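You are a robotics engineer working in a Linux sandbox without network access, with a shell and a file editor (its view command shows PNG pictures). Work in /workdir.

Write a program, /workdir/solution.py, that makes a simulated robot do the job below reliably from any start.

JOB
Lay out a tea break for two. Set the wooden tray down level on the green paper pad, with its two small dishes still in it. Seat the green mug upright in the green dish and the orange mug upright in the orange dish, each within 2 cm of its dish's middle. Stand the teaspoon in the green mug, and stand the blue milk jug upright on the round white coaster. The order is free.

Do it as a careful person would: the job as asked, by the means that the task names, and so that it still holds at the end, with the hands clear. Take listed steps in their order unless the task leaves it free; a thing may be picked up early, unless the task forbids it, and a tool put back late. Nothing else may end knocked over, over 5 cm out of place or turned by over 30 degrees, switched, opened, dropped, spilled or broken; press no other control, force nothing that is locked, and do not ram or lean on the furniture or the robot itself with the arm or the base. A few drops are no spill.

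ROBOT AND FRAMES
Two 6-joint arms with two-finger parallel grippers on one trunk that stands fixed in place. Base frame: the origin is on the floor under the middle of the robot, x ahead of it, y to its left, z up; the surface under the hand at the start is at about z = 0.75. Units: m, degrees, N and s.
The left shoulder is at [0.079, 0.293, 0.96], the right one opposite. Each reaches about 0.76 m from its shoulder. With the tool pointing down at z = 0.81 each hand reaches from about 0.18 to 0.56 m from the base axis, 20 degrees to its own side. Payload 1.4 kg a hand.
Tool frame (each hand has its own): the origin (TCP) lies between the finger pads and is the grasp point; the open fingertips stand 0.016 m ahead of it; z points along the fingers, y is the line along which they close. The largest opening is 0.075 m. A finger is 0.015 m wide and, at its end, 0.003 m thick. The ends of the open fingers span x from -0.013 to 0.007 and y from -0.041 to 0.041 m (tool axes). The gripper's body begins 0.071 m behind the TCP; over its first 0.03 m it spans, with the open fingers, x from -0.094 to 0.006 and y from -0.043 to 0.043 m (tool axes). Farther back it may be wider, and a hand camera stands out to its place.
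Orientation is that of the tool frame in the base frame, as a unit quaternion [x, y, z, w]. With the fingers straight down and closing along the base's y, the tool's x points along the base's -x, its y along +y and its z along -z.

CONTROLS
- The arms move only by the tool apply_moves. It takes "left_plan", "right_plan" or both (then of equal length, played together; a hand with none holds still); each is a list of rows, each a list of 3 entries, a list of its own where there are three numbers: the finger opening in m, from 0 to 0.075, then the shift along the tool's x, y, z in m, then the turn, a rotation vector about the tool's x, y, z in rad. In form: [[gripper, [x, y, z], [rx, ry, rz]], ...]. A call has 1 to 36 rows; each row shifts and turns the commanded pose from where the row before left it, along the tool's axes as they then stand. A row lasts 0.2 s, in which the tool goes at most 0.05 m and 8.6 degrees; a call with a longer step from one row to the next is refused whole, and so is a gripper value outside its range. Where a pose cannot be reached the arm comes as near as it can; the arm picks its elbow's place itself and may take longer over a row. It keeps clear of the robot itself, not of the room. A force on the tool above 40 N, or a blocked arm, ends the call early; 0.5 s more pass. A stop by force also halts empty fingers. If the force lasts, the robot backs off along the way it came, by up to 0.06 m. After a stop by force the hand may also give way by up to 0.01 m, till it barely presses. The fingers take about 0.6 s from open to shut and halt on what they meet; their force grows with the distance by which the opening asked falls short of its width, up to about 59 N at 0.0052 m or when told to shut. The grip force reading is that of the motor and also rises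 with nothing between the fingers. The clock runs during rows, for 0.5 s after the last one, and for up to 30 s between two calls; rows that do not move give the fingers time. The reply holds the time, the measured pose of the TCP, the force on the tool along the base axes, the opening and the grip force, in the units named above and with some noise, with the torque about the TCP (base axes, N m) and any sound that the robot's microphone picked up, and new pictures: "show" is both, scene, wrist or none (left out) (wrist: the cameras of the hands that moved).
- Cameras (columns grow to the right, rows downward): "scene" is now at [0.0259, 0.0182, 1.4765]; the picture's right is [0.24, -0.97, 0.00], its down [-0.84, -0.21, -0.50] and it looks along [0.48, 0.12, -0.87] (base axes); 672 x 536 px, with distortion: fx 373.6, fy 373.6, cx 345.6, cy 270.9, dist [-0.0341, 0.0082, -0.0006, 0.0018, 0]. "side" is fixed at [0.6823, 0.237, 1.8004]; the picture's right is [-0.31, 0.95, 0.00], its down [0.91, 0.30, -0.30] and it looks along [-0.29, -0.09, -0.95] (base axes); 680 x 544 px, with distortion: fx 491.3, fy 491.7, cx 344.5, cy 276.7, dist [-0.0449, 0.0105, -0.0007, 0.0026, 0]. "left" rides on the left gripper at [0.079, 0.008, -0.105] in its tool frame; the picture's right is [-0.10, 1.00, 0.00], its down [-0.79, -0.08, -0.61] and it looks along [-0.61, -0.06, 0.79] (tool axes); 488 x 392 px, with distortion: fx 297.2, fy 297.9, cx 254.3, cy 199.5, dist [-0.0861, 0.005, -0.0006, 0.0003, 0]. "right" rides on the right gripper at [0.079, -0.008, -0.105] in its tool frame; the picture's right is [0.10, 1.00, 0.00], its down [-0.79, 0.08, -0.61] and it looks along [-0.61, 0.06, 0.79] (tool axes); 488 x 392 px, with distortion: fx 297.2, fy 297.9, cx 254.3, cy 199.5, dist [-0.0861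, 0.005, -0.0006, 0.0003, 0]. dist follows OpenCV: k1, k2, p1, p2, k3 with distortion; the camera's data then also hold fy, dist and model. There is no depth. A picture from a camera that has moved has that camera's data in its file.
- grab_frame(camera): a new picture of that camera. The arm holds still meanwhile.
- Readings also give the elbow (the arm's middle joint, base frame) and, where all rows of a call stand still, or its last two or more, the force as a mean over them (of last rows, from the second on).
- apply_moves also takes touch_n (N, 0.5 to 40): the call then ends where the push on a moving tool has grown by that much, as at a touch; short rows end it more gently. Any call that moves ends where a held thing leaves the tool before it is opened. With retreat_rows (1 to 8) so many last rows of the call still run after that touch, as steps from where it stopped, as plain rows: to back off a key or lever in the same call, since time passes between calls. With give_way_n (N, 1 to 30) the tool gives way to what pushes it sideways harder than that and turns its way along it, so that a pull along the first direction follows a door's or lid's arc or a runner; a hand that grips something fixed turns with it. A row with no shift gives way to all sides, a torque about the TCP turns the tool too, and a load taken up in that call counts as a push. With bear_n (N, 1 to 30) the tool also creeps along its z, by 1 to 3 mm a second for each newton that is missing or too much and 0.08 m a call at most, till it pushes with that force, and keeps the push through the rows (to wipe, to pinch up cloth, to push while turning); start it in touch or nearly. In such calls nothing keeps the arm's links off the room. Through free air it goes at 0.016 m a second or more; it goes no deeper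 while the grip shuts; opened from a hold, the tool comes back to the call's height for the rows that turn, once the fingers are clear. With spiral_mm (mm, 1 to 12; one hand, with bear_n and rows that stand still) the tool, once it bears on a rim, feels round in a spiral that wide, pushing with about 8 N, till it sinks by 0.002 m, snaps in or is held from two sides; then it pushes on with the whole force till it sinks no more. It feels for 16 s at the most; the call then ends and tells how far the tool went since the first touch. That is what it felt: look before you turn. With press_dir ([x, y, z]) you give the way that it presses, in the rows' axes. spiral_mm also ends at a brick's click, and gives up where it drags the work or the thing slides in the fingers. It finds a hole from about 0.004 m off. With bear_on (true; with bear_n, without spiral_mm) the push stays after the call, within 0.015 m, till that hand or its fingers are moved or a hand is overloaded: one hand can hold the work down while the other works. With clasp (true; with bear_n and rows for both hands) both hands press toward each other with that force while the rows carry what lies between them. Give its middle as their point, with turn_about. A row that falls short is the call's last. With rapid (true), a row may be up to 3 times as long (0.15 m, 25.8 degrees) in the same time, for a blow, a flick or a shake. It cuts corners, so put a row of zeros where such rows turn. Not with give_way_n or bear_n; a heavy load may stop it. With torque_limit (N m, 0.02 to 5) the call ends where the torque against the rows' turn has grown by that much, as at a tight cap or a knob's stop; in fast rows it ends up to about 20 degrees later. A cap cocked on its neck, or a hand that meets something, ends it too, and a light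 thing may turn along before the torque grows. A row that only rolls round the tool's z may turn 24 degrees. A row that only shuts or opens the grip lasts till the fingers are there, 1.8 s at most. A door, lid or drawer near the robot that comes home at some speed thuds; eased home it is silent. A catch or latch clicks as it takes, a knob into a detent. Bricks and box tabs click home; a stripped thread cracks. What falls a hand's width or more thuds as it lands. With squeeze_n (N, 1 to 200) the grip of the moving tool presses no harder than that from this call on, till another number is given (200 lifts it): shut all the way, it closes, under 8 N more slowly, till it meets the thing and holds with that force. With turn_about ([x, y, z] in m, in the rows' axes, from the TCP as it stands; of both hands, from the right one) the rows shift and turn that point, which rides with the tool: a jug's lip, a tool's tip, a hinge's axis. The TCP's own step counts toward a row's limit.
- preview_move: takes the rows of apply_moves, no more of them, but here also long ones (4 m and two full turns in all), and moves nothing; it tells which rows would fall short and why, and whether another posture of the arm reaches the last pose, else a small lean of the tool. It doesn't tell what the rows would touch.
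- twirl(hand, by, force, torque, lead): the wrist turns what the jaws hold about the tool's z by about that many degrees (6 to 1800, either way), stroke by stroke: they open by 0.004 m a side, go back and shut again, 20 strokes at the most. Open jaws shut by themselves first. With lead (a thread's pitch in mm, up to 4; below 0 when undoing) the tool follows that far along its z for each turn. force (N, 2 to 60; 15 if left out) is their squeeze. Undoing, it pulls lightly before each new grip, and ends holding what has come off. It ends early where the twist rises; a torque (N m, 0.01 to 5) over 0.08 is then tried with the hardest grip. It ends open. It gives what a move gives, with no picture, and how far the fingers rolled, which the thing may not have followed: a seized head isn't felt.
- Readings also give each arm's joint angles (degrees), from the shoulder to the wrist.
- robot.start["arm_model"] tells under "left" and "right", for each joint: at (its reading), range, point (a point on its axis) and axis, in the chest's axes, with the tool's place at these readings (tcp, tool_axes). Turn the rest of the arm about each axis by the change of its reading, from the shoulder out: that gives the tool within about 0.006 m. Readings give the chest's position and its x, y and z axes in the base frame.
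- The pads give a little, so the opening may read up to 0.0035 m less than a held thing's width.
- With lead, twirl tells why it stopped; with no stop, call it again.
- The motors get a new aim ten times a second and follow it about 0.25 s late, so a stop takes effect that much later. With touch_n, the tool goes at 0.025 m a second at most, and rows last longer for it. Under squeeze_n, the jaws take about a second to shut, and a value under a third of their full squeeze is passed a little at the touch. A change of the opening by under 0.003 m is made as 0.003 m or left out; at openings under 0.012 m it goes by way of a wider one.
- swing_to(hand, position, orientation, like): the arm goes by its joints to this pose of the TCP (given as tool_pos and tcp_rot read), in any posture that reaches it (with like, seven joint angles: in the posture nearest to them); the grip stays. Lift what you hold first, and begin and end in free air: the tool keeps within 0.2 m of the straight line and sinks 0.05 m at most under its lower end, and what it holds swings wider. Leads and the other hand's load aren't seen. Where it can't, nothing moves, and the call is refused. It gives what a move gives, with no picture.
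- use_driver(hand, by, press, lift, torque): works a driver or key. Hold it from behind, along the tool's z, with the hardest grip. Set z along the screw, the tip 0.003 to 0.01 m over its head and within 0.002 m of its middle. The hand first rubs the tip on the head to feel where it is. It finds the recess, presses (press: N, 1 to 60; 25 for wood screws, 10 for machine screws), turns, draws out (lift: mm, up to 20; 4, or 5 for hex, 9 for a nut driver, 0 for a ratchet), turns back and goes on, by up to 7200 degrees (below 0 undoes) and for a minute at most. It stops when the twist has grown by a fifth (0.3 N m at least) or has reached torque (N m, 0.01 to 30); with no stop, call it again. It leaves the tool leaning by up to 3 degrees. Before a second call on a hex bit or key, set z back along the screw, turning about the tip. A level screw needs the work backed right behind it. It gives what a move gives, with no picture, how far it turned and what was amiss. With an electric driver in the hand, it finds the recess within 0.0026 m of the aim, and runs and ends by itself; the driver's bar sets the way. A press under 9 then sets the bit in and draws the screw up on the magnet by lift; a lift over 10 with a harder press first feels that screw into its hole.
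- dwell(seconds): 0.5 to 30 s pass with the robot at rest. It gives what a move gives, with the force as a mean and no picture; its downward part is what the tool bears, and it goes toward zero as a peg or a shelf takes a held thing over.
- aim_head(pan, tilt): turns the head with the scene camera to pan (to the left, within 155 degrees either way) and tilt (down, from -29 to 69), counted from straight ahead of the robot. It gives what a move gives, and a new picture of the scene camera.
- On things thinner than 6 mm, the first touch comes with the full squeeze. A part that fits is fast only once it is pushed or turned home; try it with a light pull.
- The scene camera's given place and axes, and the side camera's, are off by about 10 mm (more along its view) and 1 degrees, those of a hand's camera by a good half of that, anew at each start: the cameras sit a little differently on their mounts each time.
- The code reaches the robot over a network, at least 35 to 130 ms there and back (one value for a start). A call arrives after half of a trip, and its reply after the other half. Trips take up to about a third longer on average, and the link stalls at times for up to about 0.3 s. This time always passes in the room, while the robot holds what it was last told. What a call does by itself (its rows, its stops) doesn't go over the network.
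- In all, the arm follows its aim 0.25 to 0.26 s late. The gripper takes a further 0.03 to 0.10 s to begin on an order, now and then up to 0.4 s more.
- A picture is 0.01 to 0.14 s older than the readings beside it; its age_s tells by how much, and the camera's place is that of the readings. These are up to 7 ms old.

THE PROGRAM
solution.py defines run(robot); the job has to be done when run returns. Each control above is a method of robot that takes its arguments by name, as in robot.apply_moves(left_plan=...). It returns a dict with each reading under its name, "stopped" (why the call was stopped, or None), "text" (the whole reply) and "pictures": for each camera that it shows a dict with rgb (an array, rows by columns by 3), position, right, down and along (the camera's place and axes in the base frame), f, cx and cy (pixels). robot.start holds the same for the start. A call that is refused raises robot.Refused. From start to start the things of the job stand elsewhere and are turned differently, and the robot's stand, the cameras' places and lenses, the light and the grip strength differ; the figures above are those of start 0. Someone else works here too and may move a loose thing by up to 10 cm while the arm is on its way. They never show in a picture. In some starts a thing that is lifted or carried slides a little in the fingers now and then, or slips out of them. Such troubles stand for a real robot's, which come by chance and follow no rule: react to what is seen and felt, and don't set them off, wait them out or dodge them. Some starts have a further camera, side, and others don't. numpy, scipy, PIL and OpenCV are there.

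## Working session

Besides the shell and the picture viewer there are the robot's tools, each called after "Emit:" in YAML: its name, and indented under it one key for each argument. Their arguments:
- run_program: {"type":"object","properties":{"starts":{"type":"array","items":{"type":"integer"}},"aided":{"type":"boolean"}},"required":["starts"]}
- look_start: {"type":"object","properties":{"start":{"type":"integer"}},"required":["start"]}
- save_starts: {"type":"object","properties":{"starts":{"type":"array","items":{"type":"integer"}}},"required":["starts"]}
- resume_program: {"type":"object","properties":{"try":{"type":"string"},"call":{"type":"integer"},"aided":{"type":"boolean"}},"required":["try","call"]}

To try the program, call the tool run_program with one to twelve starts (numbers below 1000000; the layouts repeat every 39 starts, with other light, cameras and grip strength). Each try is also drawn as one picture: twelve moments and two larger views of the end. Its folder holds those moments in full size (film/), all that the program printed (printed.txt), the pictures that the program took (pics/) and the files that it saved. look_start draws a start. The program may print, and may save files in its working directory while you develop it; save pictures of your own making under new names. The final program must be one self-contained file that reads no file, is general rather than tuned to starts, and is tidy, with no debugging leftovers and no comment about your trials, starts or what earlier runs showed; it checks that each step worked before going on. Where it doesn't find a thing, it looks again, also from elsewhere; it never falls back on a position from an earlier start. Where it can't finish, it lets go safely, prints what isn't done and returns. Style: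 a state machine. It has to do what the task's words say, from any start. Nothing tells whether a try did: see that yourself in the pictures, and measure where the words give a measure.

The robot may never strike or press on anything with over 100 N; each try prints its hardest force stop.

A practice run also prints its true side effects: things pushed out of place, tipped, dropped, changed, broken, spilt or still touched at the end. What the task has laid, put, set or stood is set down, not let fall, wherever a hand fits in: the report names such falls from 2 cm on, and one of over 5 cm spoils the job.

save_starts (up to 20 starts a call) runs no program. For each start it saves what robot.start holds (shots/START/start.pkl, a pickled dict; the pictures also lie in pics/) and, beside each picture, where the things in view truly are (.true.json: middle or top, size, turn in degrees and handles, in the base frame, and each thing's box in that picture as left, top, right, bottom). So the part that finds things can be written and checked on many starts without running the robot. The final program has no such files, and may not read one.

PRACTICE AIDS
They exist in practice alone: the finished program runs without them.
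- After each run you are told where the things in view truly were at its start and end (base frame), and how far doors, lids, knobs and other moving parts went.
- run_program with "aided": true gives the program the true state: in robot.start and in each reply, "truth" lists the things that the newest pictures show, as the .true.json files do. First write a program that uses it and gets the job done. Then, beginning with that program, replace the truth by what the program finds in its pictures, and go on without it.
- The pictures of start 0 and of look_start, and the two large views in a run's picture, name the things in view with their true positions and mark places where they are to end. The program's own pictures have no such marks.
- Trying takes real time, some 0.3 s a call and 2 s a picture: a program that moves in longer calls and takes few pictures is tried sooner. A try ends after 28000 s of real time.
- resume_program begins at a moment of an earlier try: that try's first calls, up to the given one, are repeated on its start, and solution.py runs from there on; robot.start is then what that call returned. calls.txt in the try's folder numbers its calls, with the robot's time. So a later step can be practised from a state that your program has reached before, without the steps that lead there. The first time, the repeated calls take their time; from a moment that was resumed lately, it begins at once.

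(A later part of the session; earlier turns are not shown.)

```bash
cd /workdir && cat prog/c_scene.py | sed -n 380,720p
```

```text
                  if paint != "mouth" or end_in_view(name, pieces[0][0, 2])]
        layers.append(layer("plate", None, np.eye(4), [oblong(*PLATE_HALF, PLATE_TOP)]))
        for side, gap in self.gap.items():
            if side == camera:
                empty = gap > 0.02 and side not in [self.parent[name] for name in self.known()]
                layers.append(layer(side, "dark" if empty else None, self.pose(side), finger_pieces(gap)))
                layers.append(layer(side, None, self.pose(side), palm_pieces(gap)))
            else:
                layers.append(layer(side, None, np.eye(4), arm_pieces(side, self.joints[side], gap)))
        return layers

    def sensitivity(self, view, camera, owner, points, normals):
        """How far outline points move along their normals, in pixels, with each entry of the state."""
        across = normals * view.focal / points[:, 2:]
        push = np.c_[across, -(across * points[:, :2]).sum(1) / points[:, 2]]
        rows = np.zeros((len(points), len(self.mean)))
        for sign, leaf in ((1, owner), (-1, camera + " camera")):
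            for node in self.lineage(leaf):
                pose = self.seen_from(camera, self.pose(node))
                local = np.c_[push @ pose[:3, :3], np.cross(points - pose[:3, 3], push) @ pose[:3, :3]]
                rows[:, self.slot[node]] += sign * local @ self.lever.get(node, np.eye(6))
        return rows

    def stem_end(self, view, camera, names):
        """The end of the spoon's stem as one more edge, if it shows clearly; little else fixes it lengthwise."""
        y, x = np.meshgrid(np.linspace(-0.008, 0.008, 33), SPOON_END - np.arange(-60, 45) * 0.0005)
        points = transform(self.seen_from(camera, self.pose("spoon")), np.dstack([x, y, np.interp(x, STEM_X, STEM_Z)]))
        pixels = view.pixels(points)
        if not view.inside(pixels).all() or view.sample(self.hidden_from(view, camera, "spoon", names), pixels).any():
            return []
        strip = view.sample(view.colour, pixels)
        beside = np.linspace(strip[:, :2].mean(1), strip[:, -2:].mean(1), 33, axis=1)
        steel = ramp(np.sort(np.linalg.norm((strip - beside) * (1, 1, 0.2), axis=2))[:, -5], 0.06, 0.16)
        end = np.argmax(np.cumsum(steel - 0.5))
        if not 10 < end < len(steel) - 10 or steel[:end].mean() < 0.7 or steel[end + 6:end + 30].max() > 0.5:
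            return []
        expected, outward = pixels[60, 16], pixels[61, 16] - pixels[59, 16]
        outward /= np.hypot(*outward)
        rows = self.sensitivity(view, camera, "spoon", points[60, 16, None], outward[None])
        return [(rows, [(pixels[end, 16] - expected) @ outward], [3], [60])]

    def fit(self, view, camera, names):
        """Moves the estimate until the outlines lie on the picture's edges. Returns the new covariance."""
        prior, information = self.mean.copy(), np.linalg.inv(self.covariance)
        total = information
        for narrowing in (1, 0.6, 0.3, 0.15, 0, 0):
            layers = self.layers(camera, names)
            layer, behind, points, normals = view.trace(layers)
            found = []
            for number in np.unique(layer):
                (owner, paint, _), own = layers[number - 1], layer == number
                rows = self.sensitivity(view, camera, owner, points[own], normals[own])
                doubt = np.sqrt(((rows @ self.covariance) * rows).sum(1).max())
                reach = max(3, int(narrowing * min(4 + 2.5 * doubt, 50)))
                offsets, sure = view.edges(paint, backdrops(layers)[behind[own]], points[own], normals[own], reach)
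                found.append((rows, offsets, sure / max(2, own.sum() / 15), np.full(own.sum(), reach)))
            if "spoon" in names and camera in SIDES and narrowing < 0.5:
                found += self.stem_end(view, camera, names)
            if not found:
                break
            rows, offsets, weights, reaches = map(np.concatenate, zip(*found))
            step = np.zeros(len(prior))
            for tolerance in (1, 0.5, 0.3, 0.2):
                trust = weights / (1 + ((offsets - rows @ step) / np.maximum(tolerance * reaches, 1.2)) ** 2) ** 2
                total = information + rows.T @ (rows * trust[:, None])
                step = np.linalg.solve(total, rows.T @ (trust * offsets) - information @ (self.mean - prior))
            self.mean = self.mean + step
        return np.linalg.inv(total)

    def note_table(self, view, camera):
        """Adds the large stretches of bare table top that a picture shows, as points a centimetre apart."""
        x, y = np.meshgrid(np.arange(-0.2, 1.3, 0.01), np.arange(-1, 1, 0.01))
        spots = transform(self.seen_from(camera, shift(z=TABLE)), np.dstack([x, y, 0 * x]))
        pixels = view.pixels(spots)
        bare = view.inside(pixels) & (spots[..., 2] > 0.1) & (view.sample(view.maps["table"], pixels) > 0.5)
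        bare = cv2.morphologyEx(bare.astype(np.uint8), cv2.MORPH_OPEN, np.ones((3, 3), np.uint8))
        stretch = cv2.connectedComponents(bare)[1]
        large = (bare > 0) & (np.bincount(stretch.ravel())[stretch] > 300)
        self.bare_table = np.unique(np.vstack([self.bare_table, np.c_[x[large], y[large]]]).astype(np.float32), axis=0)

    def table_margin(self, poses):
        """How far poses lie within the outline of all the table top that has been seen."""
        if len(self.bare_table) < 3:
            return np.full(len(poses), np.inf)
        outline = cv2.convexHull(self.bare_table)[:, 0]
        sides = np.roll(outline, -1, 0) - outline
        inward = sides[:, ::-1] * (-1, 1) / np.hypot(*sides.T)[:, None]
        return (poses[:, :2, 3] @ inward.T - (outline * inward).sum(1)).min(1)

    def is_bare(self, poses, radius):
        """Whether the table top has been seen bare all round poses."""
        seen = cKDTree(self.bare_table).query_ball_point(poses[:, :2, 3], radius, return_length=True)
        return seen > 0.93 * np.pi * (radius / 0.01) ** 2

    def hidden_from(self, view, camera, name, others):
        """The pixels in which the robot or other things may cover a thing."""
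        covering = [other for other in others if other != name and {name, other} != set(DISHES.values())
                    and SHAPES[other].level >= SHAPES[name].level]
        return view.draw(self.layers(camera, covering)).clip(0, 1)

    def likely_spots(self, camera, name, others):
        """Upright poses, on the table within the arms' reach, at which a thing is to be sought."""
        x, y = grid(np.arange(0.05, 0.96, 0.005), np.arange(-0.75, 0.75, 0.005))
        poses = shift(x, y, self.floor_under(name, x, y))
        eye = self.pose(camera + " camera")
        likely = (np.hypot(x - 0.06, abs(y) - 0.3) < 0.88) & (self.table_margin(poses) > -0.02)
        likely &= distance(poses, eye) < 2.8 * (eye[2, 3] - TABLE)
        if name == "spoon":   # one that lies far from the tea things belongs to other work
            likely &= "pad" in self.base and distance(poses, self.pose("pad")) < 0.68
        for other in others:
            if {name, other} <= set(with_contents("tray")):
                likely &= distance(poses, self.pose(other)) < (0.08 if "tray" in (name, other) else 0.15)
        if camera not in SIDES and name not in self.unsteady:
            likely &= sum(distance(poses, place) < 0.04 for place in self.refuted[name]) < 2
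        return poses[likely]

    def candidates(self, view, camera, name, others):
        """A few poses at which the colours suit a standing thing best."""
        if name == "tray" and camera in SIDES and not set(DISHES.values()) & set(others):
            return
        shape = SHAPES[name]
        hidden, poses = self.hidden_from(view, camera, name, others), self.likely_spots(camera, name, others)
        if name != "tray" and len(shape.yaws) > 1:   # the first probe is round, and narrows the places down
            poses = poses[view.ranking(shape.probes[:1], self.seen_from(camera, poses), hidden)[:300]]
        poses = (poses[:, None] @ turn("z", np.array(shape.yaws))).reshape(-1, 4, 4)
        poses = poses[view.ranking(shape.probes, self.seen_from(camera, poses), hidden)]
        for _ in range(3):
            if len(poses):
                score, share = view.match(shape.probes, self.seen_from(camera, poses[:1]), hidden)
                if score[0] > FOUND and share[0] > shape.findable:
                    yield poses[0]
                poses = poses[distance(poses, poses[0]) > 0.05]

    def toppled_candidates(self, view, camera, name, others):
        """For each of several ways to lean or lie, the pose in which a vessel covers the most of its paint."""
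        wall = self.paint_gain(view, camera, name, others)
        ends = (view.maps["mouth"] - 0.3) * (wall != 0) if name in DISHES else wall
        spots = self.likely_spots(camera, name, others)[::3]
        if not len(spots):
            return
        best_spot = spots[view.coverage(self.seen_from(camera, spots), wall).argmax()]
        near = spots[distance(spots, best_spot) < 0.07]
        leaning = [(20, 0), (40, 0), (65, 0)] if self.may_lean(best_spot) else []
        for tilt, roll in leaning + [(tilt, roll * way) for tilt, roll in SHAPES[name].lying for way in (1, -1)]:
            attitude = turn("y", tilt) @ turn("z", roll) @ shift(z=-MUG_HEIGHT / 2)
            resting = shift(z=-transform(attitude, SHAPES[name].parts[0][1][0])[:, 2].min()) @ attitude
            poses = (near[:, None] @ turn("z", np.arange(0, 360, 12)) @ resting).reshape(-1, 4, 4)
            scores = view.coverage(self.seen_from(camera, poses), wall, ends, wall * (roll != 0))
            if scores.max() > 5:
                yield poses[scores.argmax()]
                if roll:   # its ends are easily mistaken for each other
                    opposite = poses[:, :3, 2] @ poses[scores.argmax(), :3, 2] < -0.8
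                    yield poses[opposite][scores[opposite].argmax()]

    def misgiving(self, name, pose):
        """What speaks against a pose of a vessel that may have toppled, since others can have much the same outline."""
        last = self.pose(name)
        foot_has_moved = distance(pose @ END_FOR_END, last) < distance(pose, last)
        has_stood_up = on_its_side(last) and not on_its_side(pose)
        refuted = sum(distance(pose, other) < 0.05 and pose[:3, 2] @ other[:3, 2] > 0.8 for other in self.refuted[name])
        return 0.1 * foot_has_moved + 0.1 * has_stood_up + 0.2 * refuted

    def search(self, view, camera, name, others):
        """The candidate that its outline bears out best, or None. Tray and dishes bear out each other."""
        poses = list(self.candidates(view, camera, name, others))
        if name in DISHES.values():
            return poses[0] if poses else None
        if name == "tray" and poses:   # its walls have several edges side by side
            poses = poses[0] @ shift([0, -0.015, 0.015, 0, 0], [0, 0, 0, -0.015, 0.015])
        if name in self.unsteady:
            poses += self.toppled_candidates(view, camera, name, others)
        best, best_share = None, -1 if name == "tray" else OUTLINED - 0.05
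        for pose in poses:
            trial = deepcopy(self)
            trial.move(name, pose)
            trial.fit(view, camera, [*others, name])
            if name in VESSELS:
                handle = turn("z", trial.handle_turn(view, camera, name, others))
                pose = pose @ handle
                trial.move(name, trial.pose(name) @ handle)
                trial.fit(view, camera, [*others, name])
            share = trial.outline_share(view, camera, name, others)
            if name in self.unsteady & set(self.base):
                share -= self.misgiving(name, pose)
            if share > best_share:
                best, best_share = pose, share + 0.05
        return best

    def tray_motion(self, view, camera, name, pose, others):
        """If a thing in the tray has been found at a new pose, and the tray has gone along with it: their motion."""
        if "tray" not in self.base or name not in self.base or name not in (*DISHES.values(), *self.mugs_in_tray()):
            return None
        if distance(pose, self.pose(name)) < 0.02:
            return None
        best, best_share = None, max(self.outline_share(view, camera, "tray", others), OUTLINED) + 0.1
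        for angle in (0, -20, 20):
            motion = shift(*pose[:2, 3]) @ turn("z", angle) @ shift(*-self.pose(name)[:2, 3])
            trial = deepcopy(self)
            names = {name, *others, *trial.shove_tray(motion)}
            trial.fit(view, camera, names)
            share = trial.outline_share(view, camera, "tray", names)
            if share > best_share:
                best, best_share = motion, share
        return best

    def paint_gain(self, view, camera, name, others):
        """For each pixel: above zero if a vessel's paint stands out there, below if not, zero where it is hidden."""
        paint = SHAPES[name].parts[0][0]
        below = self.layers(camera, [other for other in others if other not in VESSELS])
        behind = backdrops(below)[view.draw(below)]
        level = ((view.colour - behind) * contrast_axis(PAINTS[paint], behind)).sum(2)
        near_paint = cv2.dilate(view.maps[paint], np.ones((5, 5), np.uint8))
        return (ramp(level, 0.1, 0.5) * near_paint - 0.3) * (self.hidden_from(view, camera, name, others) == 0)

    def handle_turn(self, view, camera, name, others):
        """By how much a vessel must be turned for its handle to lie where the picture shows one."""
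        if on_its_side(self.pose(name)):
            return 0
        (paint, pieces), gain = SHAPES[name].parts[0], self.paint_gain(view, camera, name, others)
        pose, angles = self.seen_from(camera, self.pose(name)), np.arange(0, 360, 10)
        masks = (view.draw([(name, paint, [transform(turned, piece) for piece in pieces])])
                 for turned in pose @ turn("z", angles))
        areas = np.array([gain[mask > 0].sum() for mask in masks]) * (pose[2, 3] / view.focal[0]) ** 2
        settled = np.degrees(np.sqrt(self.covariance[self.slot[name], self.slot[name]][5, 5])) < 8
        return angles[np.argmax(areas + (2e-4 if settled else 3e-5) * (angles == 0))]

    def outline_share(self, view, camera, name, others):
        """How much of a thing's outline, as far as it is in sight, lies on an edge of its paint."""
        layers = self.layers(camera, {name, *others})
        layer, behind, points, normals = view.trace(layers)
        hits = []
        for number in np.unique(layer):
            (owner, paint, _), own = layers[number - 1], layer == number
            if owner == name:
                offsets, sure = view.edges(paint, backdrops(layers)[behind[own]], points[own], normals[own], 5)
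                hits.extend((sure > 0.3) & (abs(offsets) < 1.3 + 0.001 * view.focal[0] / points[own, 2]))
        return sum(hits) / (len(hits) + 5)

    def judge(self, view, camera, name, others):
        """True if the picture shows the thing in its place, False if it is not there, None if there is no telling."""
        for mug in self.known():
            if DISHES.get(mug) == name and not self.held(mug) and distance(self.pose(mug), self.pose(name)) < 0.03:
                covered = mug in others and self.judge(view, camera, mug, others)
                return True if covered else None
        least_outline = OUTLINED
        if name == "tray" and camera not in SIDES and not self.held(name):
            least_outline += 0.1   # shifted along its walls, it would still keep much of its outline
        elif any(self.judge(view, camera, dish, others) for dish in with_contents(name)[1:] if dish in others):
            return True
        score, share = view.match(SHAPES[name].probes, self.seen_from(camera, self.pose(name)[None]),
                                  self.hidden_from(view, camera, name, others))
        if share[0] < IN_SIGHT:
            return None
        if score[0] > FOUND:
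            if camera not in SIDES or name not in VESSELS:
                return True
            least_outline = 0.33 if name in self.unsteady else 0.1   # near by, its paint alone suits many poses
        return bool(self.outline_share(view, camera, name, others) > least_outline)

    def sees_spoon_in_mug(self, view):
        """Compares the green mug's mouth in a picture of the head camera with how it looked while empty."""
        x, y = np.meshgrid(*[np.linspace(-0.03, 0.03, 41)] * 2)
        pose = self.seen_from("scene", shift(*self.pose("green mug")[:3, 3]))
        mouth = view.sample(view.colour, view.pixels(transform(pose, np.dstack([x, y, np.full_like(x, MUG_HEIGHT)]))))
        if not self.spoon_in_mug() or self.empty_mouth is None:
            self.empty_mouth = mouth
        return changed_share(self.empty_mouth, mouth) > 0.03

    def observe(self, picture, camera, wanted=()):
        """Updates the estimate from a picture, and searches it for wanted things that are not where they were.

        Returns the names of the things that it shows.
        """
        self.casts[camera].append(colour_cast(picture))
        view = View(picture, np.median(self.casts[camera], 0))
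        if camera not in SIDES:
            self.base[camera + " camera"] = view.given_pose
            self.note_table(view, camera)
        for name in self.known():
            self.loosen(name, SLIDE if self.parent[name] in SIDES else DRIFT)
        wanted = [name for name in SHAPES if name in wanted and not (name in self.base and self.held(name))]
        # Pictures show too little of the spoon to follow it while it is in a hand or in the mug.
        names = [name for name in self.known()
                 if name not in self.missing and not (name == "spoon" and self.parent[name])]
        prior = self.mean.copy()

        def refit():
            self.mean = prior.copy()
            return self.fit(view, camera, names)

        def move(name, pose):
            self.move(name, pose)
            for thing in with_contents(name):
                prior[self.slot[thing]] = 0

        def seek(name):
            pose = self.search(view, camera, name, names)
            if pose is None:
                return
            motion = self.tray_motion(view, camera, name, pose, names)
            if motion is None:
                move(name, pose)
            else:
                for thing in self.shove_tray(motion):
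                    prior[self.slot[thing]] = 0
                    names.extend({thing} - set(names))
            names.extend({name} - set(names))

        covariance = refit()
        for name in names:
            if self.parent[name] == camera and self.judge(view, camera, name, names) is False:
                self.loosen(name, 2 * IN_HAND)   # it may have slid far between the fingers
                covariance = refit()
        gone = [name for name in names if self.judge(view, camera, name, names) is False]
        if gone:
            names = [name for name in names if name not in gone]
            if camera in SIDES:
                for name in set(gone) & set(wanted):
                    self.refuted[name].append(self.pose(name))
            covariance = refit()
        in_mug = set()
        if camera == "scene" and "spoon" in wanted and "green mug" in names and self.sees_spoon_in_mug(view):
            in_mug.add("spoon")
        sought = [name for name in wanted if name not in names and name not in in_mug]
        for name in sought:
            if name not in names:
                seek(name)
        if set(sought) & set(names):
            covariance = refit()
        for name in set(wanted) & set(names) & set(VESSELS) - self.set_down:
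            angle = self.handle_turn(view, camera, name, names)
            if angle:
                move(name, self.pose(name) @ turn("z", angle))
                covariance = refit()
        self.covariance = covariance
        shown = in_mug | {name for name in names if self.judge(view, camera, name, names)}
        self.missing = (self.missing | set(sought)) - shown
        if camera in SIDES:
            self.refuted.update({name: [] for name in shown - self.unsteady})
        return shown
```

```bash
cd /workdir && cat prog/d_planner.py
```

```text
# ---------------------------------------------------------------- planning

ROBOT_PLATE = (np.eye(4), [(0, *PLATE_HALF, 0.01, TABLE, PLATE_TOP + 0.005)])
PARKED = {side: joints_for(side, shift(0.25, 0.52 * sign, 1.02) @ pointing(45 * sign, 10))
          for side, sign in zip(SIDES, (1, -1))}
LOOKOUTS = [(side, shift(*ARM_BASE[side]) @ turn("z", swing * sign) @ shift(0.24, 0, 0.05) @ pointing(0))
            for swing in (0, 95, -40, 45) for side, sign in zip(SIDES, (1, -1))]
FULL_SQUEEZE = 200


@dataclass
class Grip:
    """How a kind of thing is taken."""
    opening: float   # of the fingers on the way in and out, at most
    holding: tuple   # the openings that mean it is held
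    lift: float      # how far it is raised at either end of its way
    squeeze: float = FULL_SQUEEZE


GRIPS = {"tray": Grip(0.03, (0.002, 0.016), 0.03), "green mug": Grip(0.04, (0.001, 0.02), 0.033),
         "orange mug": Grip(0.04, (0.001, 0.02), 0.033), "jug": Grip(OPEN, (0.001, 0.07), 0.025),
         "spoon": Grip(0.034, (0.0008, 0.012), 0.04, 25)}

SPOON_DROOP = 5          # allowed for in a spoon held by its end, which can only give way downwards
SPOON_EDGEWISE = 0.004   # a narrower grip means that its stem has rolled over between the fingers
SLIDE_ROOM = 0.0075      # extra room under a carried vessel, in case it slides down between the fingers
TIP_LEAD = 0.016         # how far the fingertips stand ahead of the tool's origin


@dataclass
class Plan:
    name: str
    side: str
    grasp: np.ndarray     # the tool in the thing's frame as the fingers shut
    hold: np.ndarray      # the same once the thing has settled between them
    origin: np.ndarray    # where the thing stood
    goal: np.ndarray      # where it is to end
    final: bool           # if not, the goal is a spot from which it is easier to take
    cost: float
    drags: bool = False   # the thing is not lifted, but drawn along the table
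    detours: int = 0      # how often the goal has been chosen anew on the way

    @property
    def opening(self):
        across_middle = np.hypot(*self.grasp[:2, 3]) < 0.02
        return min(GRIPS[self.name].opening, 0.012 if self.drags else OPEN if across_middle else 0.04)


def cost_of(plan):
    return plan.cost if plan else np.inf


# Each of these gives a batch of grasps, the holds that they settle into, and their costs.

def tray_grasps():
    """Pinches of a long wall near its middle, and of a short wall, where the hand can tilt to reach farther."""
    wall, along, heading, tilt, lean = grid((0, 180), (-0.012, 0, 0.012), (-90, 90), np.arange(-10, 56, 5), (0, 2, 4))
    tips = turn("z", wall) @ shift(0.003 - TRAY_HALF[0], along, TRAY_FLOOR + 0.007)
    hold = pointing(heading, tilt) @ shift(z=-TIP_LEAD)
    long_walls = tips @ turn("y", -lean) @ hold, tips @ hold, 0.25 * lean + 40 * abs(along) + (tilt / 45) ** 2
    wall, along, heading, tilt = grid((-1, 1), np.arange(-0.05, 0.021, 0.005), (0, 180), np.arange(20, 56, 5))
    tips = shift(along, wall * (TRAY_HALF[1] - 0.003), TRAY_FLOOR + 0.005 + 0.005 * np.sin(np.radians(tilt)))
    hold = turn("z", heading) @ tips @ pointing(0, tilt) @ shift(z=-TIP_LEAD)
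    short_walls = hold, hold, 1.5 + ((along - 0.01) / 0.035) ** 2 + ((tilt - 40) / 30) ** 2
    return tuple(map(np.concatenate, zip(long_walls, short_walls)))


def rim_pinches(radius, height, places):
    """Pinches of a vessel's rim. The most slanted ones serve a vessel that lies on its side."""
    around, heading, tilt = grid(places, (-90, 90), np.arange(-10, 71, 10))
    depth = np.interp(tilt, (30, 40, 50, 70), (0.012, 0.008, 0.001, -0.003))   # slanted, the finger soon meets the rim
    grasp = turn("z", around) @ shift(radius, 0, height - depth) @ pointing(heading, tilt) @ shift(0.005)
    return grasp, grasp, (tilt / 30) ** 2 + 0.4 * (abs(wrap(around)) < 60)


def mug_grasps():
    """Pinches of the rim, away from the handle."""
    return rim_pinches(MUG_RADIUS - 0.002, MUG_HEIGHT, np.arange(45, 316, 15))


def jug_grasps():
    """Grasps across the neck and, as a second choice, pinches of the rim; all between spout and handle."""
    off, end, tilt = grid(np.arange(-50, 51, 10), (0, 180), np.arange(20, 81, 5))
    clear_of_handle = (end == 0) | (abs(off) + tilt / 2 < 71)
    off, end, tilt = off[clear_of_handle], end[clear_of_handle], tilt[clear_of_handle]
    neck = shift(z=0.085 + 0.008 * ramp(tilt, 60, 80)) @ pointing(end + off, tilt) @ shift(0.003, 0, 0.002)
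    rim, _, rim_cost = rim_pinches(0.028, 0.1, np.r_[45:136:15, 225:316:15])
    grasp = np.concatenate([neck, rim])
    return grasp, grasp, np.r_[1.2 * (off / 50) ** 4 + ((tilt - 55) / 35) ** 2, np.maximum(rim_cost, 4)]


def spoon_grasps():
    """Fingertip pinches across the stem: square ones near its end, and any at its arch, which stands higher."""
    tilts = np.arange(-40, 51, 10)
    at_end = grid((-0.096, -0.086), (0, 180), 0, tilts, 0)
    at_arch = grid((-0.064, -0.05), (0, 180), np.arange(-60, 61, 15), tilts, (-20, -12, -6, 0, 6, 12, 20))
    along, heading, skew, tilt, lean = np.hstack([at_end, at_arch])
    tips = transform(pointing(0, tilt, lean), [(x, y, 0) for x in (0.0054, -0.008) for y in (-0.006, 0.006)])
    seat = shift(along, 0, 0.001 - tips[..., 2].min(1))
    hold = pointing(heading, tilt, lean) @ shift(z=-TIP_LEAD)
    cost = (skew / 22) ** 2 + (lean / 8) ** 2 + 0.6 * (tilt / 45) ** 2
    cost += 0.2 * (along == -0.096) + 0.8 * (along == -0.05)
    droop = -SPOON_DROOP * (along < -0.08)
    return seat @ turn("z", skew) @ hold, seat @ turn("y", droop) @ hold, cost


def drawn_along(name, pose, heading, length):
    """The pose of a lying thing after a pull. A vessel swings round as it trails behind its handle."""
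    handle = shift(*transform(pose, [HANDLE_HOLE])[0])
    across = np.radians(wrap(heading - yaw_of(pose))) * (name in VESSELS)
    swing = np.degrees(across - 2 * np.arctan(np.tan(across / 2) * np.exp(-length / 0.085)))
    return handle @ turn("z", heading) @ shift(length) @ turn("z", swing - heading) @ np.linalg.inv(handle) @ pose


def presses(name, pose):
    """The shut fingertips set on the spoon's bowl or end, or into the handle of a vessel that lies on its side."""
    spots = transform(pose, [HANDLE_HOLE] if name in VESSELS else [(0, 0, 0.004), (SPOON_END + 0.012, 0, 0.004)])
    spot, heading, tilt, roll = grid(range(len(spots)), np.arange(0, 360, 10), (40, 45, 50, 55), (-75, -50, 0, 50, 75))
    attitude = pointing(heading, tilt) @ turn("z", roll)   # rolled on its side, the hand reaches farther
    corners = transform(attitude, [(x, y, TIP_LEAD) for x in (0.0054, -0.008) for y in (-0.003, 0.003)])
    lowest = corners[np.arange(len(corners)), corners[..., 2].argmin(1)]
    touch = np.c_[(lowest + corners.mean(1))[:, :2] / 2, lowest[:, 2]]
    press = np.linalg.inv(pose) @ shift(*(spots[spot] - touch).T) @ attitude
    cost = spot + (tilt / 50) ** 2 + 0.5 * (roll / 75) ** 2
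    if name in VESSELS:
        body = [(np.eye(4), SHAPES[name].solids[:-1])]
        cost += 8 * ramp(nearest_solid(*placed_balls((press, finger_balls(0))), body), 0.002, -0.008)
    return press, press, cost


GRASPS = {"tray": tray_grasps(), "green mug": mug_grasps(), "orange mug": mug_grasps(), "jug": jug_grasps(),
          "spoon": spoon_grasps()}


def sound_grasps(name):
    """The grasps that will do for a thing's final move; the spoon only goes into the mug if it is held by its end."""
    fingertips = GRASPS[name][1] @ shift(z=TIP_LEAD)
    return [values[(fingertips[:, 0, 3] < -0.08) | (name != "spoon")] for values in GRASPS[name]]


def nearest_solid(points, radii, obstacles):
    """The least distance from each set of balls to the obstacles."""
    least = np.full(points.shape[:-2], 1.0)
    for pose, solids in obstacles:
        x, y, z = np.moveaxis((points - pose[:3, 3]) @ pose[:3, :3], -1, 0)
        for middle, half_x, half_y, rounding, bottom, top in solids:
            dx, dy = abs(x - middle) - half_x, abs(y) - half_y
            flat = np.hypot(np.maximum(dx, 0), np.maximum(dy, 0)) + np.minimum(np.maximum(dx, dy), 0) - rounding
            tall = np.maximum(z - top, bottom - z)
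            gap = np.hypot(np.maximum(flat, 0), np.maximum(tall, 0)) + np.minimum(np.maximum(flat, tall), 0)
            least = np.minimum(least, (gap - radii).min(-1))
    return least


def above_table(points, radii):
    return (points[..., 2] - radii).min(-1) - TABLE


def placed_balls(*sets):
    points = np.concatenate([transform(pose, balls[:, :3]) for pose, balls in sets], -2)
    return points, np.concatenate([balls[:, 3] for _, balls in sets])


def standoff(side, tool, back=0.075, up=0.03):
    """The pose in easy reach that is nearest to one behind and above a grasp."""
    straightest = np.minimum(reaching(side, tool)[..., 2], BENT)
    return tool_pose(side, reaching(side, shift(z=up) @ tool @ shift(z=-back), straightest))


def line(side, start, end, by_joints=False):
    """Joint angles along a straight way of the tool, or of the joints."""
    first, last = reaching(side, np.array([start, end]))
    count = 2 + int(max(distance(start, end) / 0.015, abs(last - first).max() / 4))
    if by_joints:
        return np.linspace(first, last, count)
    step = step_between(start, end)
    poses = np.array([start @ nudge(step * t) for t in np.linspace(0, 1, count)])
    return reaching(side, poses, min(first[2], last[2], BENT))


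def high_ways(side, start, end):
    """The direct way, then ways that go up, across and down, ever higher."""
    top = max(start[2, 3], end[2, 3])
    raised = [[standoff(side, pose, 0, top + rise - pose[2, 3]) for pose in (start, end)]
              for rise in (0, 0.02, 0.04, 0.07, 0.1, 0.14, 0.2)]
    for (first, last), by_joints in product([(start, end), *raised], (False, True)):
        yield np.vstack([line(side, start, first), line(side, first, last, by_joints), line(side, last, end)])


def level_ways(side, start, end, height):
    """Tool poses at one height between two poses, straight and bowed to all sides, each with how far it is bowed."""
    bows = (0, -0.05, 0.05, -0.11, 0.11)
    for by_joints in (False, True):
        straight = tool_pose(side, line(side, at_height(start, height), at_height(end, height), by_joints))
        bulge = np.sin(np.linspace(0, np.pi, len(straight)))
        for x, y in product(bows, bows):
            yield at_height(shift(x * bulge, y * bulge) @ straight, height), np.hypot(x, y)


class Planner:
    """Picks the hand, the grasp and the goal that cost least, and finds ways that keep clear of things."""

    def __init__(self, scene, ignored=()):
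        self.scene, self.ignored = scene, ignored
        self.failed = []   # plans that came to nothing

    def dislike(self, name, grasps):
        """A cost for grasps that are like those that failed."""
        marks = [(0, 0, TIP_LEAD), (0, 0, -0.03), (0.03, 0, 0)]
        apart = (transform(grasps, marks) - transform(plan.grasp, marks) for plan in self.failed if plan.name == name)
        return sum(np.exp(-np.linalg.norm(offsets, axis=2).mean(1) / 0.015) for offsets in apart)

    def obstacles(self, *without):
        names = [name for name in self.scene.known() if name not in without + self.ignored]
        return [(self.scene.pose(name), SHAPES[name].solids) for name in names] + [ROBOT_PLATE]

    def clearance(self, side, joints, gap, target=None, carried=False):
        """The room round the arm. The fingers may touch the target, and so may the rest of the arm if it is carried."""
        links = link_poses(side, joints)
        moving = with_contents(target) if carried else ()
        points, radii = placed_balls((links[-1], PALM_BALLS), *[(links[i], balls) for i, balls in LINK_BALLS.items()])
        room = np.minimum(nearest_solid(points, radii, self.obstacles(*moving)), above_table(points, radii))
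        points, radii = placed_balls((links[-1], finger_balls(gap)))
        if target in VESSELS:
            room = np.minimum(room, above_table(points, radii))
        beside = self.obstacles(target, *moving, "pad", "coaster") if target else self.obstacles()
        return np.minimum(room, nearest_solid(points, radii, beside))

    def thing_clearance(self, name, poses, *without):
        return nearest_solid(*placed_balls((poses, SKINS[name])), self.obstacles(*with_contents(name), *without))

    def station_cost(self, side, name, tools, carried):
        """How awkward it is to take or leave a thing with these tool poses; infinite if it cannot be done."""
        grip, flat = GRIPS[name], tools.reshape(-1, 4, 4)
        joints, lifted = joints_for(side, flat), joints_for(side, shift(z=grip.lift) @ flat)
        room = np.minimum(joint_room(joints), joint_room(lifted) + 3)
        cost = np.full(len(flat), np.inf)
        usable = np.flatnonzero(room > 0)
        for part in np.array_split(usable, 1 + len(usable) // 2000):
            behind = joints_for(side, standoff(side, flat[part], 0.05, 0.01))
            clear = np.minimum(self.clearance(side, joints[part], grip.opening, name, carried),
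                               self.clearance(side, behind, grip.opening, name, carried))
            cost[part] = np.where(clear > 0.002, 2 * np.exp(-room[part] / 10) + 4 * np.exp(-clear / 0.01), np.inf)
        cost += ramp(np.minimum(joints[:, 2], lifted[:, 2]), BENT + 5, BENT - 10)
        return cost.reshape(tools.shape[:-2])

    def goals(self, name):
        """The poses in which a thing may end, and what each costs."""
        if name in DISHES:
            return self.mug_goals(name)
        return {"tray": self.tray_goals, "jug": self.jug_goals, "spoon": self.spoon_goals}[name]()

    def tray_goals(self):
        quarter, skew, along = grid((0, 90, 180, 270), (-20, -10, 0, 10, 20), (-0.03, -0.015, 0, 0.015, 0.03))
        goals = levelled(self.scene.pose("pad"), TABLE + PAD_HEIGHT) @ shift(0, along) @ turn("z", quarter + skew)
        swing = wrap(yaw_of(goals) - yaw_of(self.scene.pose("tray")))
        cost = (swing / 50) ** 2 + (skew / 12) ** 2 + (along / 0.018) ** 2 + 0.5 * (skew != 0)
        return goals, cost + self.crowding("tray", goals, "pad")

    def mug_goals(self, name):
        """In the dish, with the handle away from the other dish."""
        dish = self.scene.pose(DISHES[name])
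        goals = levelled(dish, dish[2, 3] + DISH_SEAT) @ turn("z", np.arange(0, 360, 10)) @ shift(-0.003)
        cost = self.crowding(name, goals, "pad", *with_contents("tray"), *DISHES)
        for other in set(DISHES.values()) & set(self.scene.known()) - {DISHES[name]}:
            handle_gap = distance(goals @ shift(0.07, 0, -DISH_SEAT), self.scene.pose(other)) - MUG_RADIUS
            cost += 4 * np.exp(-(handle_gap - 0.01) / 0.015)
        return goals, cost

    def jug_goals(self):
        """In the coaster's middle, or a little nearer to the robot."""
        off, towards, yaw = grid((0, 0.006, 0.012, 0.018), (150, 180, 210), np.arange(0, 360, 6))
        middle = shift(*self.scene.pose("coaster")[:2, 3], TABLE + COASTER_HEIGHT)
        goals = middle @ turn("z", towards) @ shift(off) @ turn("z", yaw)
        return goals, (off / 0.01) ** 2 + self.crowding("jug", goals, "coaster")

    def spoon_goals(self):
        """Upright or nearly so, with the tip just above the mug's floor."""
        towards, lean, roll = grid(np.arange(0, 360, 30), (0, 9, 18), np.arange(0, 360, 15))
        once = (lean > 0) | (towards == 0)
        towards, lean, roll = towards[once], lean[once], roll[once]
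        tip = turn("z", towards) @ shift(-0.018 * np.tan(np.radians(lean)), 0, MUG_FLOOR + 0.006)
        goals = shift(*self.scene.pose("green mug")[:3, 3]) @ tip @ turn("y", lean) @ turn("z", roll) @ SPOON_UPRIGHT
        return goals, (lean / 18) ** 2

    def crowding(self, name, poses, *without):
        clear = self.thing_clearance(name, poses, *without)
        return np.where(clear > 0, 3 * np.exp(-np.maximum(clear, 0) / 0.008), np.inf)

    def finishing_costs(self, side, name, holds, goals, goal_costs):
        """For each hold, the best of the goals and its cost."""
        usable = np.flatnonzero(np.isfinite(goal_costs))
        if not len(usable) or not len(holds):
            return np.zeros(len(holds), int), np.full(len(holds), np.inf)
        costs = self.station_cost(side, name, goals[usable] @ holds[:, None], True) + goal_costs[usable]
        return usable[costs.argmin(1)], costs.min(1)

    def low_way_cost(self, side, name, hold, goal):
        """How tight the straight way is for a thing that is kept just above the table."""
        start = self.scene.pose(name)
        step = step_between(start, goal)
        poses = shift(z=GRIPS[name].lift) @ np.array([start @ nudge(step * t) for t in np.linspace(0.15, 0.9, 6)])
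        clear = min(self.clearance(side, reaching(side, poses @ hold), 0.01, name, True).min(),
                    self.thing_clearance(name, poses, "pad").min())
        return min(4 * np.exp(-clear / 0.015), 8.0)

    def best_plan(self, name, goals, goal_costs, choices, final):
        grasps, holds, costs = choices
        best, origin = None, self.scene.pose(name)
        for side in SIDES:
            taking = costs + self.dislike(name, grasps) + self.station_cost(side, name, origin @ grasps, False)
            short = [i for i in np.argsort(taking)[:90] if np.isfinite(taking[i])]
            goal, leaving = self.finishing_costs(side, name, holds[short], goals, goal_costs)
            total = taking[short] + leaving
            if name == "tray":
                total += [self.low_way_cost(side, name, holds[i], goals[j]) for i, j in zip(short, goal)]
            if short and total.min() < cost_of(best):
                i = total.argmin()
                best = Plan(name, side, grasps[short[i]], holds[short[i]], origin, goals[goal[i]], final, total[i])
        return best

    def free_spots(self, name):
        """Poses on the bare table near a thing, and the cost of getting there."""
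        x, y, yaw = grid(np.arange(0.32, 0.63, 0.06), np.arange(-0.56, 0.57, 0.07), np.arange(0, 360, 30))
        spots = shift(x, y, TABLE) @ turn("z", yaw)
        spots = spots[distance(spots, self.scene.pose(name)) < 0.4]
        spots = spots[(self.thing_clearance(name, spots) > 0.03) & self.scene.is_bare(spots, 0.07)]
        return spots, 3 * distance(spots, self.scene.pose(name))

    def handy_spots(self, name):
        """Free spots, with the cost of finishing the thing's move from each."""
        spots, away = self.free_spots(name)
        grasps, holds, costs = sound_grasps(name)
        onward = np.full(len(spots), np.inf)
        for side in SIDES:
            total = costs + self.finishing_costs(side, name, holds, *self.goals(name))[1]
            short = [i for i in np.argsort(total)[:12] if np.isfinite(total[i])]
            if short and len(spots):
                taking = self.station_cost(side, name, spots[:, None] @ grasps[short], True)
                onward = np.minimum(onward, (taking + total[short]).min(1))
        onward += away
        best = np.argsort(onward)[:150]
        return spots[best], onward[best]

    def drag_plan(self, name):
        """A plan that draws a lying thing along a free stretch of table, to where it is easier to take, or nearer."""
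        length, heading = grid((0.07, 0.12), np.arange(0, 360, 15))
        pose, pulls = self.scene.pose(name), (turn("z", heading) @ shift(length))[:, :3, 3].T
        ways = drawn_along(name, pose, heading[:, None], length[:, None] * (0.25, 0.5, 0.75, 1))
        ends, (grasps, _, grasp_costs) = ways[:, -1], sound_grasps(name)
        taking = [self.station_cost(side, name, ends[:, None] @ grasps, True) + grasp_costs for side in SIDES]
        costs = np.minimum(np.min(taking, (0, 2)), 8 + 40 * np.hypot(ends[:, 0, 3] - 0.4, abs(ends[:, 1, 3]) - 0.25))
        costs += np.minimum(self.crowding(name, ways), 4 + self.crowding(name, ways, "coaster")).mean(1)
        costs[self.scene.table_margin(ends) < 0.08] = np.inf
        if name in VESSELS:   # the fingers are to pull it, not to push it
            costs[abs(wrap(heading - yaw_of(pose))) > 110] = np.inf
        plan = self.best_plan(name, shift(*pulls) @ pose, costs, presses(name, pose), False)
        return plan and replace(plan, drags=True)

    def plan(self, name):
        """The best way to move a thing to its goal, by way of a free spot if the direct way is poor."""
        direct = self.best_plan(name, *self.goals(name), sound_grasps(name), True)
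        if name == "tray":
            return self.make_room(direct) or direct
        if cost_of(direct) < 4.5:
            return direct
        staged = self.best_plan(name, *self.handy_spots(name), GRASPS[name], False)
        best = staged if cost_of(staged) + 1.5 < cost_of(direct) else direct
        if cost_of(best) > 8 and (name == "spoon" or on_its_side(self.scene.pose(name))):
            return self.drag_plan(name) or best
        return best

    def new_goal(self, plan, final):
        """The plan for a thing in the hand: to its goal if that is asked for and in reach, else to a free spot."""
        hold = np.linalg.inv(self.scene.in_hand(plan.name))
        goals, costs = self.goals(plan.name) if final else self.free_spots(plan.name)
        (best,), (cost,) = self.finishing_costs(plan.side, plan.name, hold[None], goals, costs)
        if np.isfinite(cost):
            return replace(plan, goal=goals[best], final=final, detours=plan.detours + 1)
        return self.new_goal(plan, False) if final else replace(plan, goal=plan.origin, final=False)

    def set_aside(self, name):
        """A plan that takes a thing well away from the tray and the pad."""
        spots, costs = self.free_spots(name)
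        lane = np.minimum(*(distance(spots, self.scene.pose(end)) for end in ("tray", "pad")))
        return self.best_plan(name, spots, np.where(lane > 0.3, costs, np.inf), GRASPS[name], False)

    def make_room(self, direct):
        """A plan that sets a thing aside if it stands in the tray or in its way."""
        hindering = self.scene.mugs_in_tray()
        for names in [(name,) for name in GRIPS if name != "tray"] + [tuple(DISHES)]:
            if cost_of(direct) > 3.5 and set(names) <= set(self.scene.known()):
                without = Planner(self.scene, names)
                freed = without.best_plan("tray", *without.tray_goals(), GRASPS["tray"], True)
                hindering += names[:1] * bool(cost_of(freed) + 3 < cost_of(direct))
        return next(filter(None, map(self.set_aside, hindering)), None)

    def hazard(self, name, starts, end):
        """The lengths of straight ways, with more weight where a thing would slip out over others or near the edge."""
        legs = (end - starts)[:, :2, 3].T
        poses = (shift(*np.linspace(0, legs, 16, axis=1)) @ starts).reshape(-1, 4, 4)
        goal = ("green mug",) if name == "spoon" else ()
        low, high = (self.thing_clearance(name, at_height(poses, TABLE + rise), *goal) for rise in (0.012, 0.1))
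        harm = 5 * ramp(low, 0.03, 0) + 20 * ramp(high, 0.03, 0) + 20 * ramp(self.scene.table_margin(poses), 0.08, 0.02)
        return np.hypot(*legs) * (1 + harm.reshape(16, -1).mean(0))

    def halt(self, side, name, end):
        """A low tool pose beside the tray from which a held thing can safely be taken in, or None."""
        start, goal = self.scene.pose(name), end @ self.scene.in_hand(name)
        spare = above_table(*placed_balls((goal, SKINS[name]))) - GRIPS[name].lift
        reach, towards, lower = grid(np.arange(0.1, 0.26, 0.02), np.radians(np.arange(0, 360, 10)), (1, 0.5, 0))
        offsets = shift(reach * np.cos(towards), reach * np.sin(towards), -lower * spare)
        poses, joints = offsets @ goal, joints_for(side, offsets @ end)
        usable = (joint_room(joints) > 3) & (joints[:, 2] > BENT)
        usable &= self.room(side, within_limits(joints), 0.01, name) > 0.015
        usable &= self.thing_clearance(name, at_height(poses, TABLE + 0.012)) > 0.015
        usable &= self.scene.table_margin(poses) > 0.06
        cost = self.hazard(name, poses, start) + self.hazard(name, poses, goal) + 0.3 * (1 - lower)
        cost[~usable] = np.inf
        return offsets[cost.argmin()] @ end if cost.min() < self.hazard(name, goal[None], start)[0] + 0.5 else None

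    def room(self, side, joints, gap, carried):
        """The room round the arm and what it carries."""
        clear = self.clearance(side, joints, gap, carried, bool(carried))
        if not carried:
            return clear
        poses = tool_pose(side, joints) @ self.scene.in_hand(carried)
        floor = above_table(*placed_balls((poses, SKINS[carried])))
        return np.minimum(clear, np.minimum(floor, self.thing_clearance(carried, poses)))

    def rises_needed(self, side, tools, gap, name, wanted):
        """How far each tool pose must be raised for a carried thing to pass over what is there."""
        rises = np.arange(0, 0.17, 0.0075)
        raised = shift(z=rises[:, None] - SLIDE_ROOM) @ tools
        room = self.room(side, reaching(side, raised), gap, name)
        room[-1] = np.inf
        # Aiming at twice the room, less half of it in height, also lifts the thing where it passes close by another.
        return np.maximum(*(rises[np.argmax(room > wanted(raised, most), 0)] + 0.015 - most for most in (0.015, 0.03)))

    def low_ways(self, side, start, end, gap, name, wanted):
        """Ways that keep a vessel just above what is below it, so that a slip does little harm; the best first."""
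        bottom, ways = min(start[2, 3], end[2, 3]), []
        for tools, bow in level_ways(side, start, end, bottom):
            along = np.r_[0, np.cumsum(distance(tools[1:], tools[:-1]))]
            too_long = ways and along[-1] > ways[0][0]
            if too_long or bow and self.scene.table_margin(tools[1:-1]).min(initial=1) < 0.06:
                continue
            need = self.rises_needed(side, tools, gap, name, wanted)
            need[[0, -1]] = start[2, 3] - bottom, end[2, 3] - bottom
            height = (need - 0.6 * abs(along[:, None] - along)).max(1)
            tools = shift(z=height) @ tools
            joints = joints_for(side, tools)
            if joint_room(joints[1:-1]).min(initial=0) >= min(0, joint_room(joints[[0, -1]]).min()):
                way = np.vstack([line(side, start, tools[0]), within_limits(joints), line(side, tools[-1], end)])
                ways.append((np.diff(along) @ (1 + (height[1:] / 0.04) ** 2), way))
                ways.sort(key=lambda entry: entry[0])
        return [way for _, way in ways]

    def route(self, side, start, end, gap, carried=None):
        """Joint angles from one tool pose to another: the first way that is clear, or else the clearest."""
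        at_ends = self.room(side, reaching(side, np.array([start, end])), gap, carried).min()

        def wanted(tools, most=0.014 if carried else 0.035):
            """The room asked for, which is less near the ends if those are tight themselves."""
            return np.minimum(at_ends - 0.003 + 0.3 * np.minimum(distance(tools, start), distance(tools, end)), most)

        low = self.low_ways(side, start, end, gap, carried, wanted) if carried in VESSELS else []
        best, best_margin = None, -np.inf
        for way in chain(low, high_ways(side, start, end)):
            if abs(np.diff(way, axis=0)).max() < 12:
                margin = (self.room(side, way, gap, carried) - wanted(tool_pose(side, way))).min()
                if margin >= 0:
                    return way
                if margin > best_margin:
                    best, best_margin = way, margin
        return best
```

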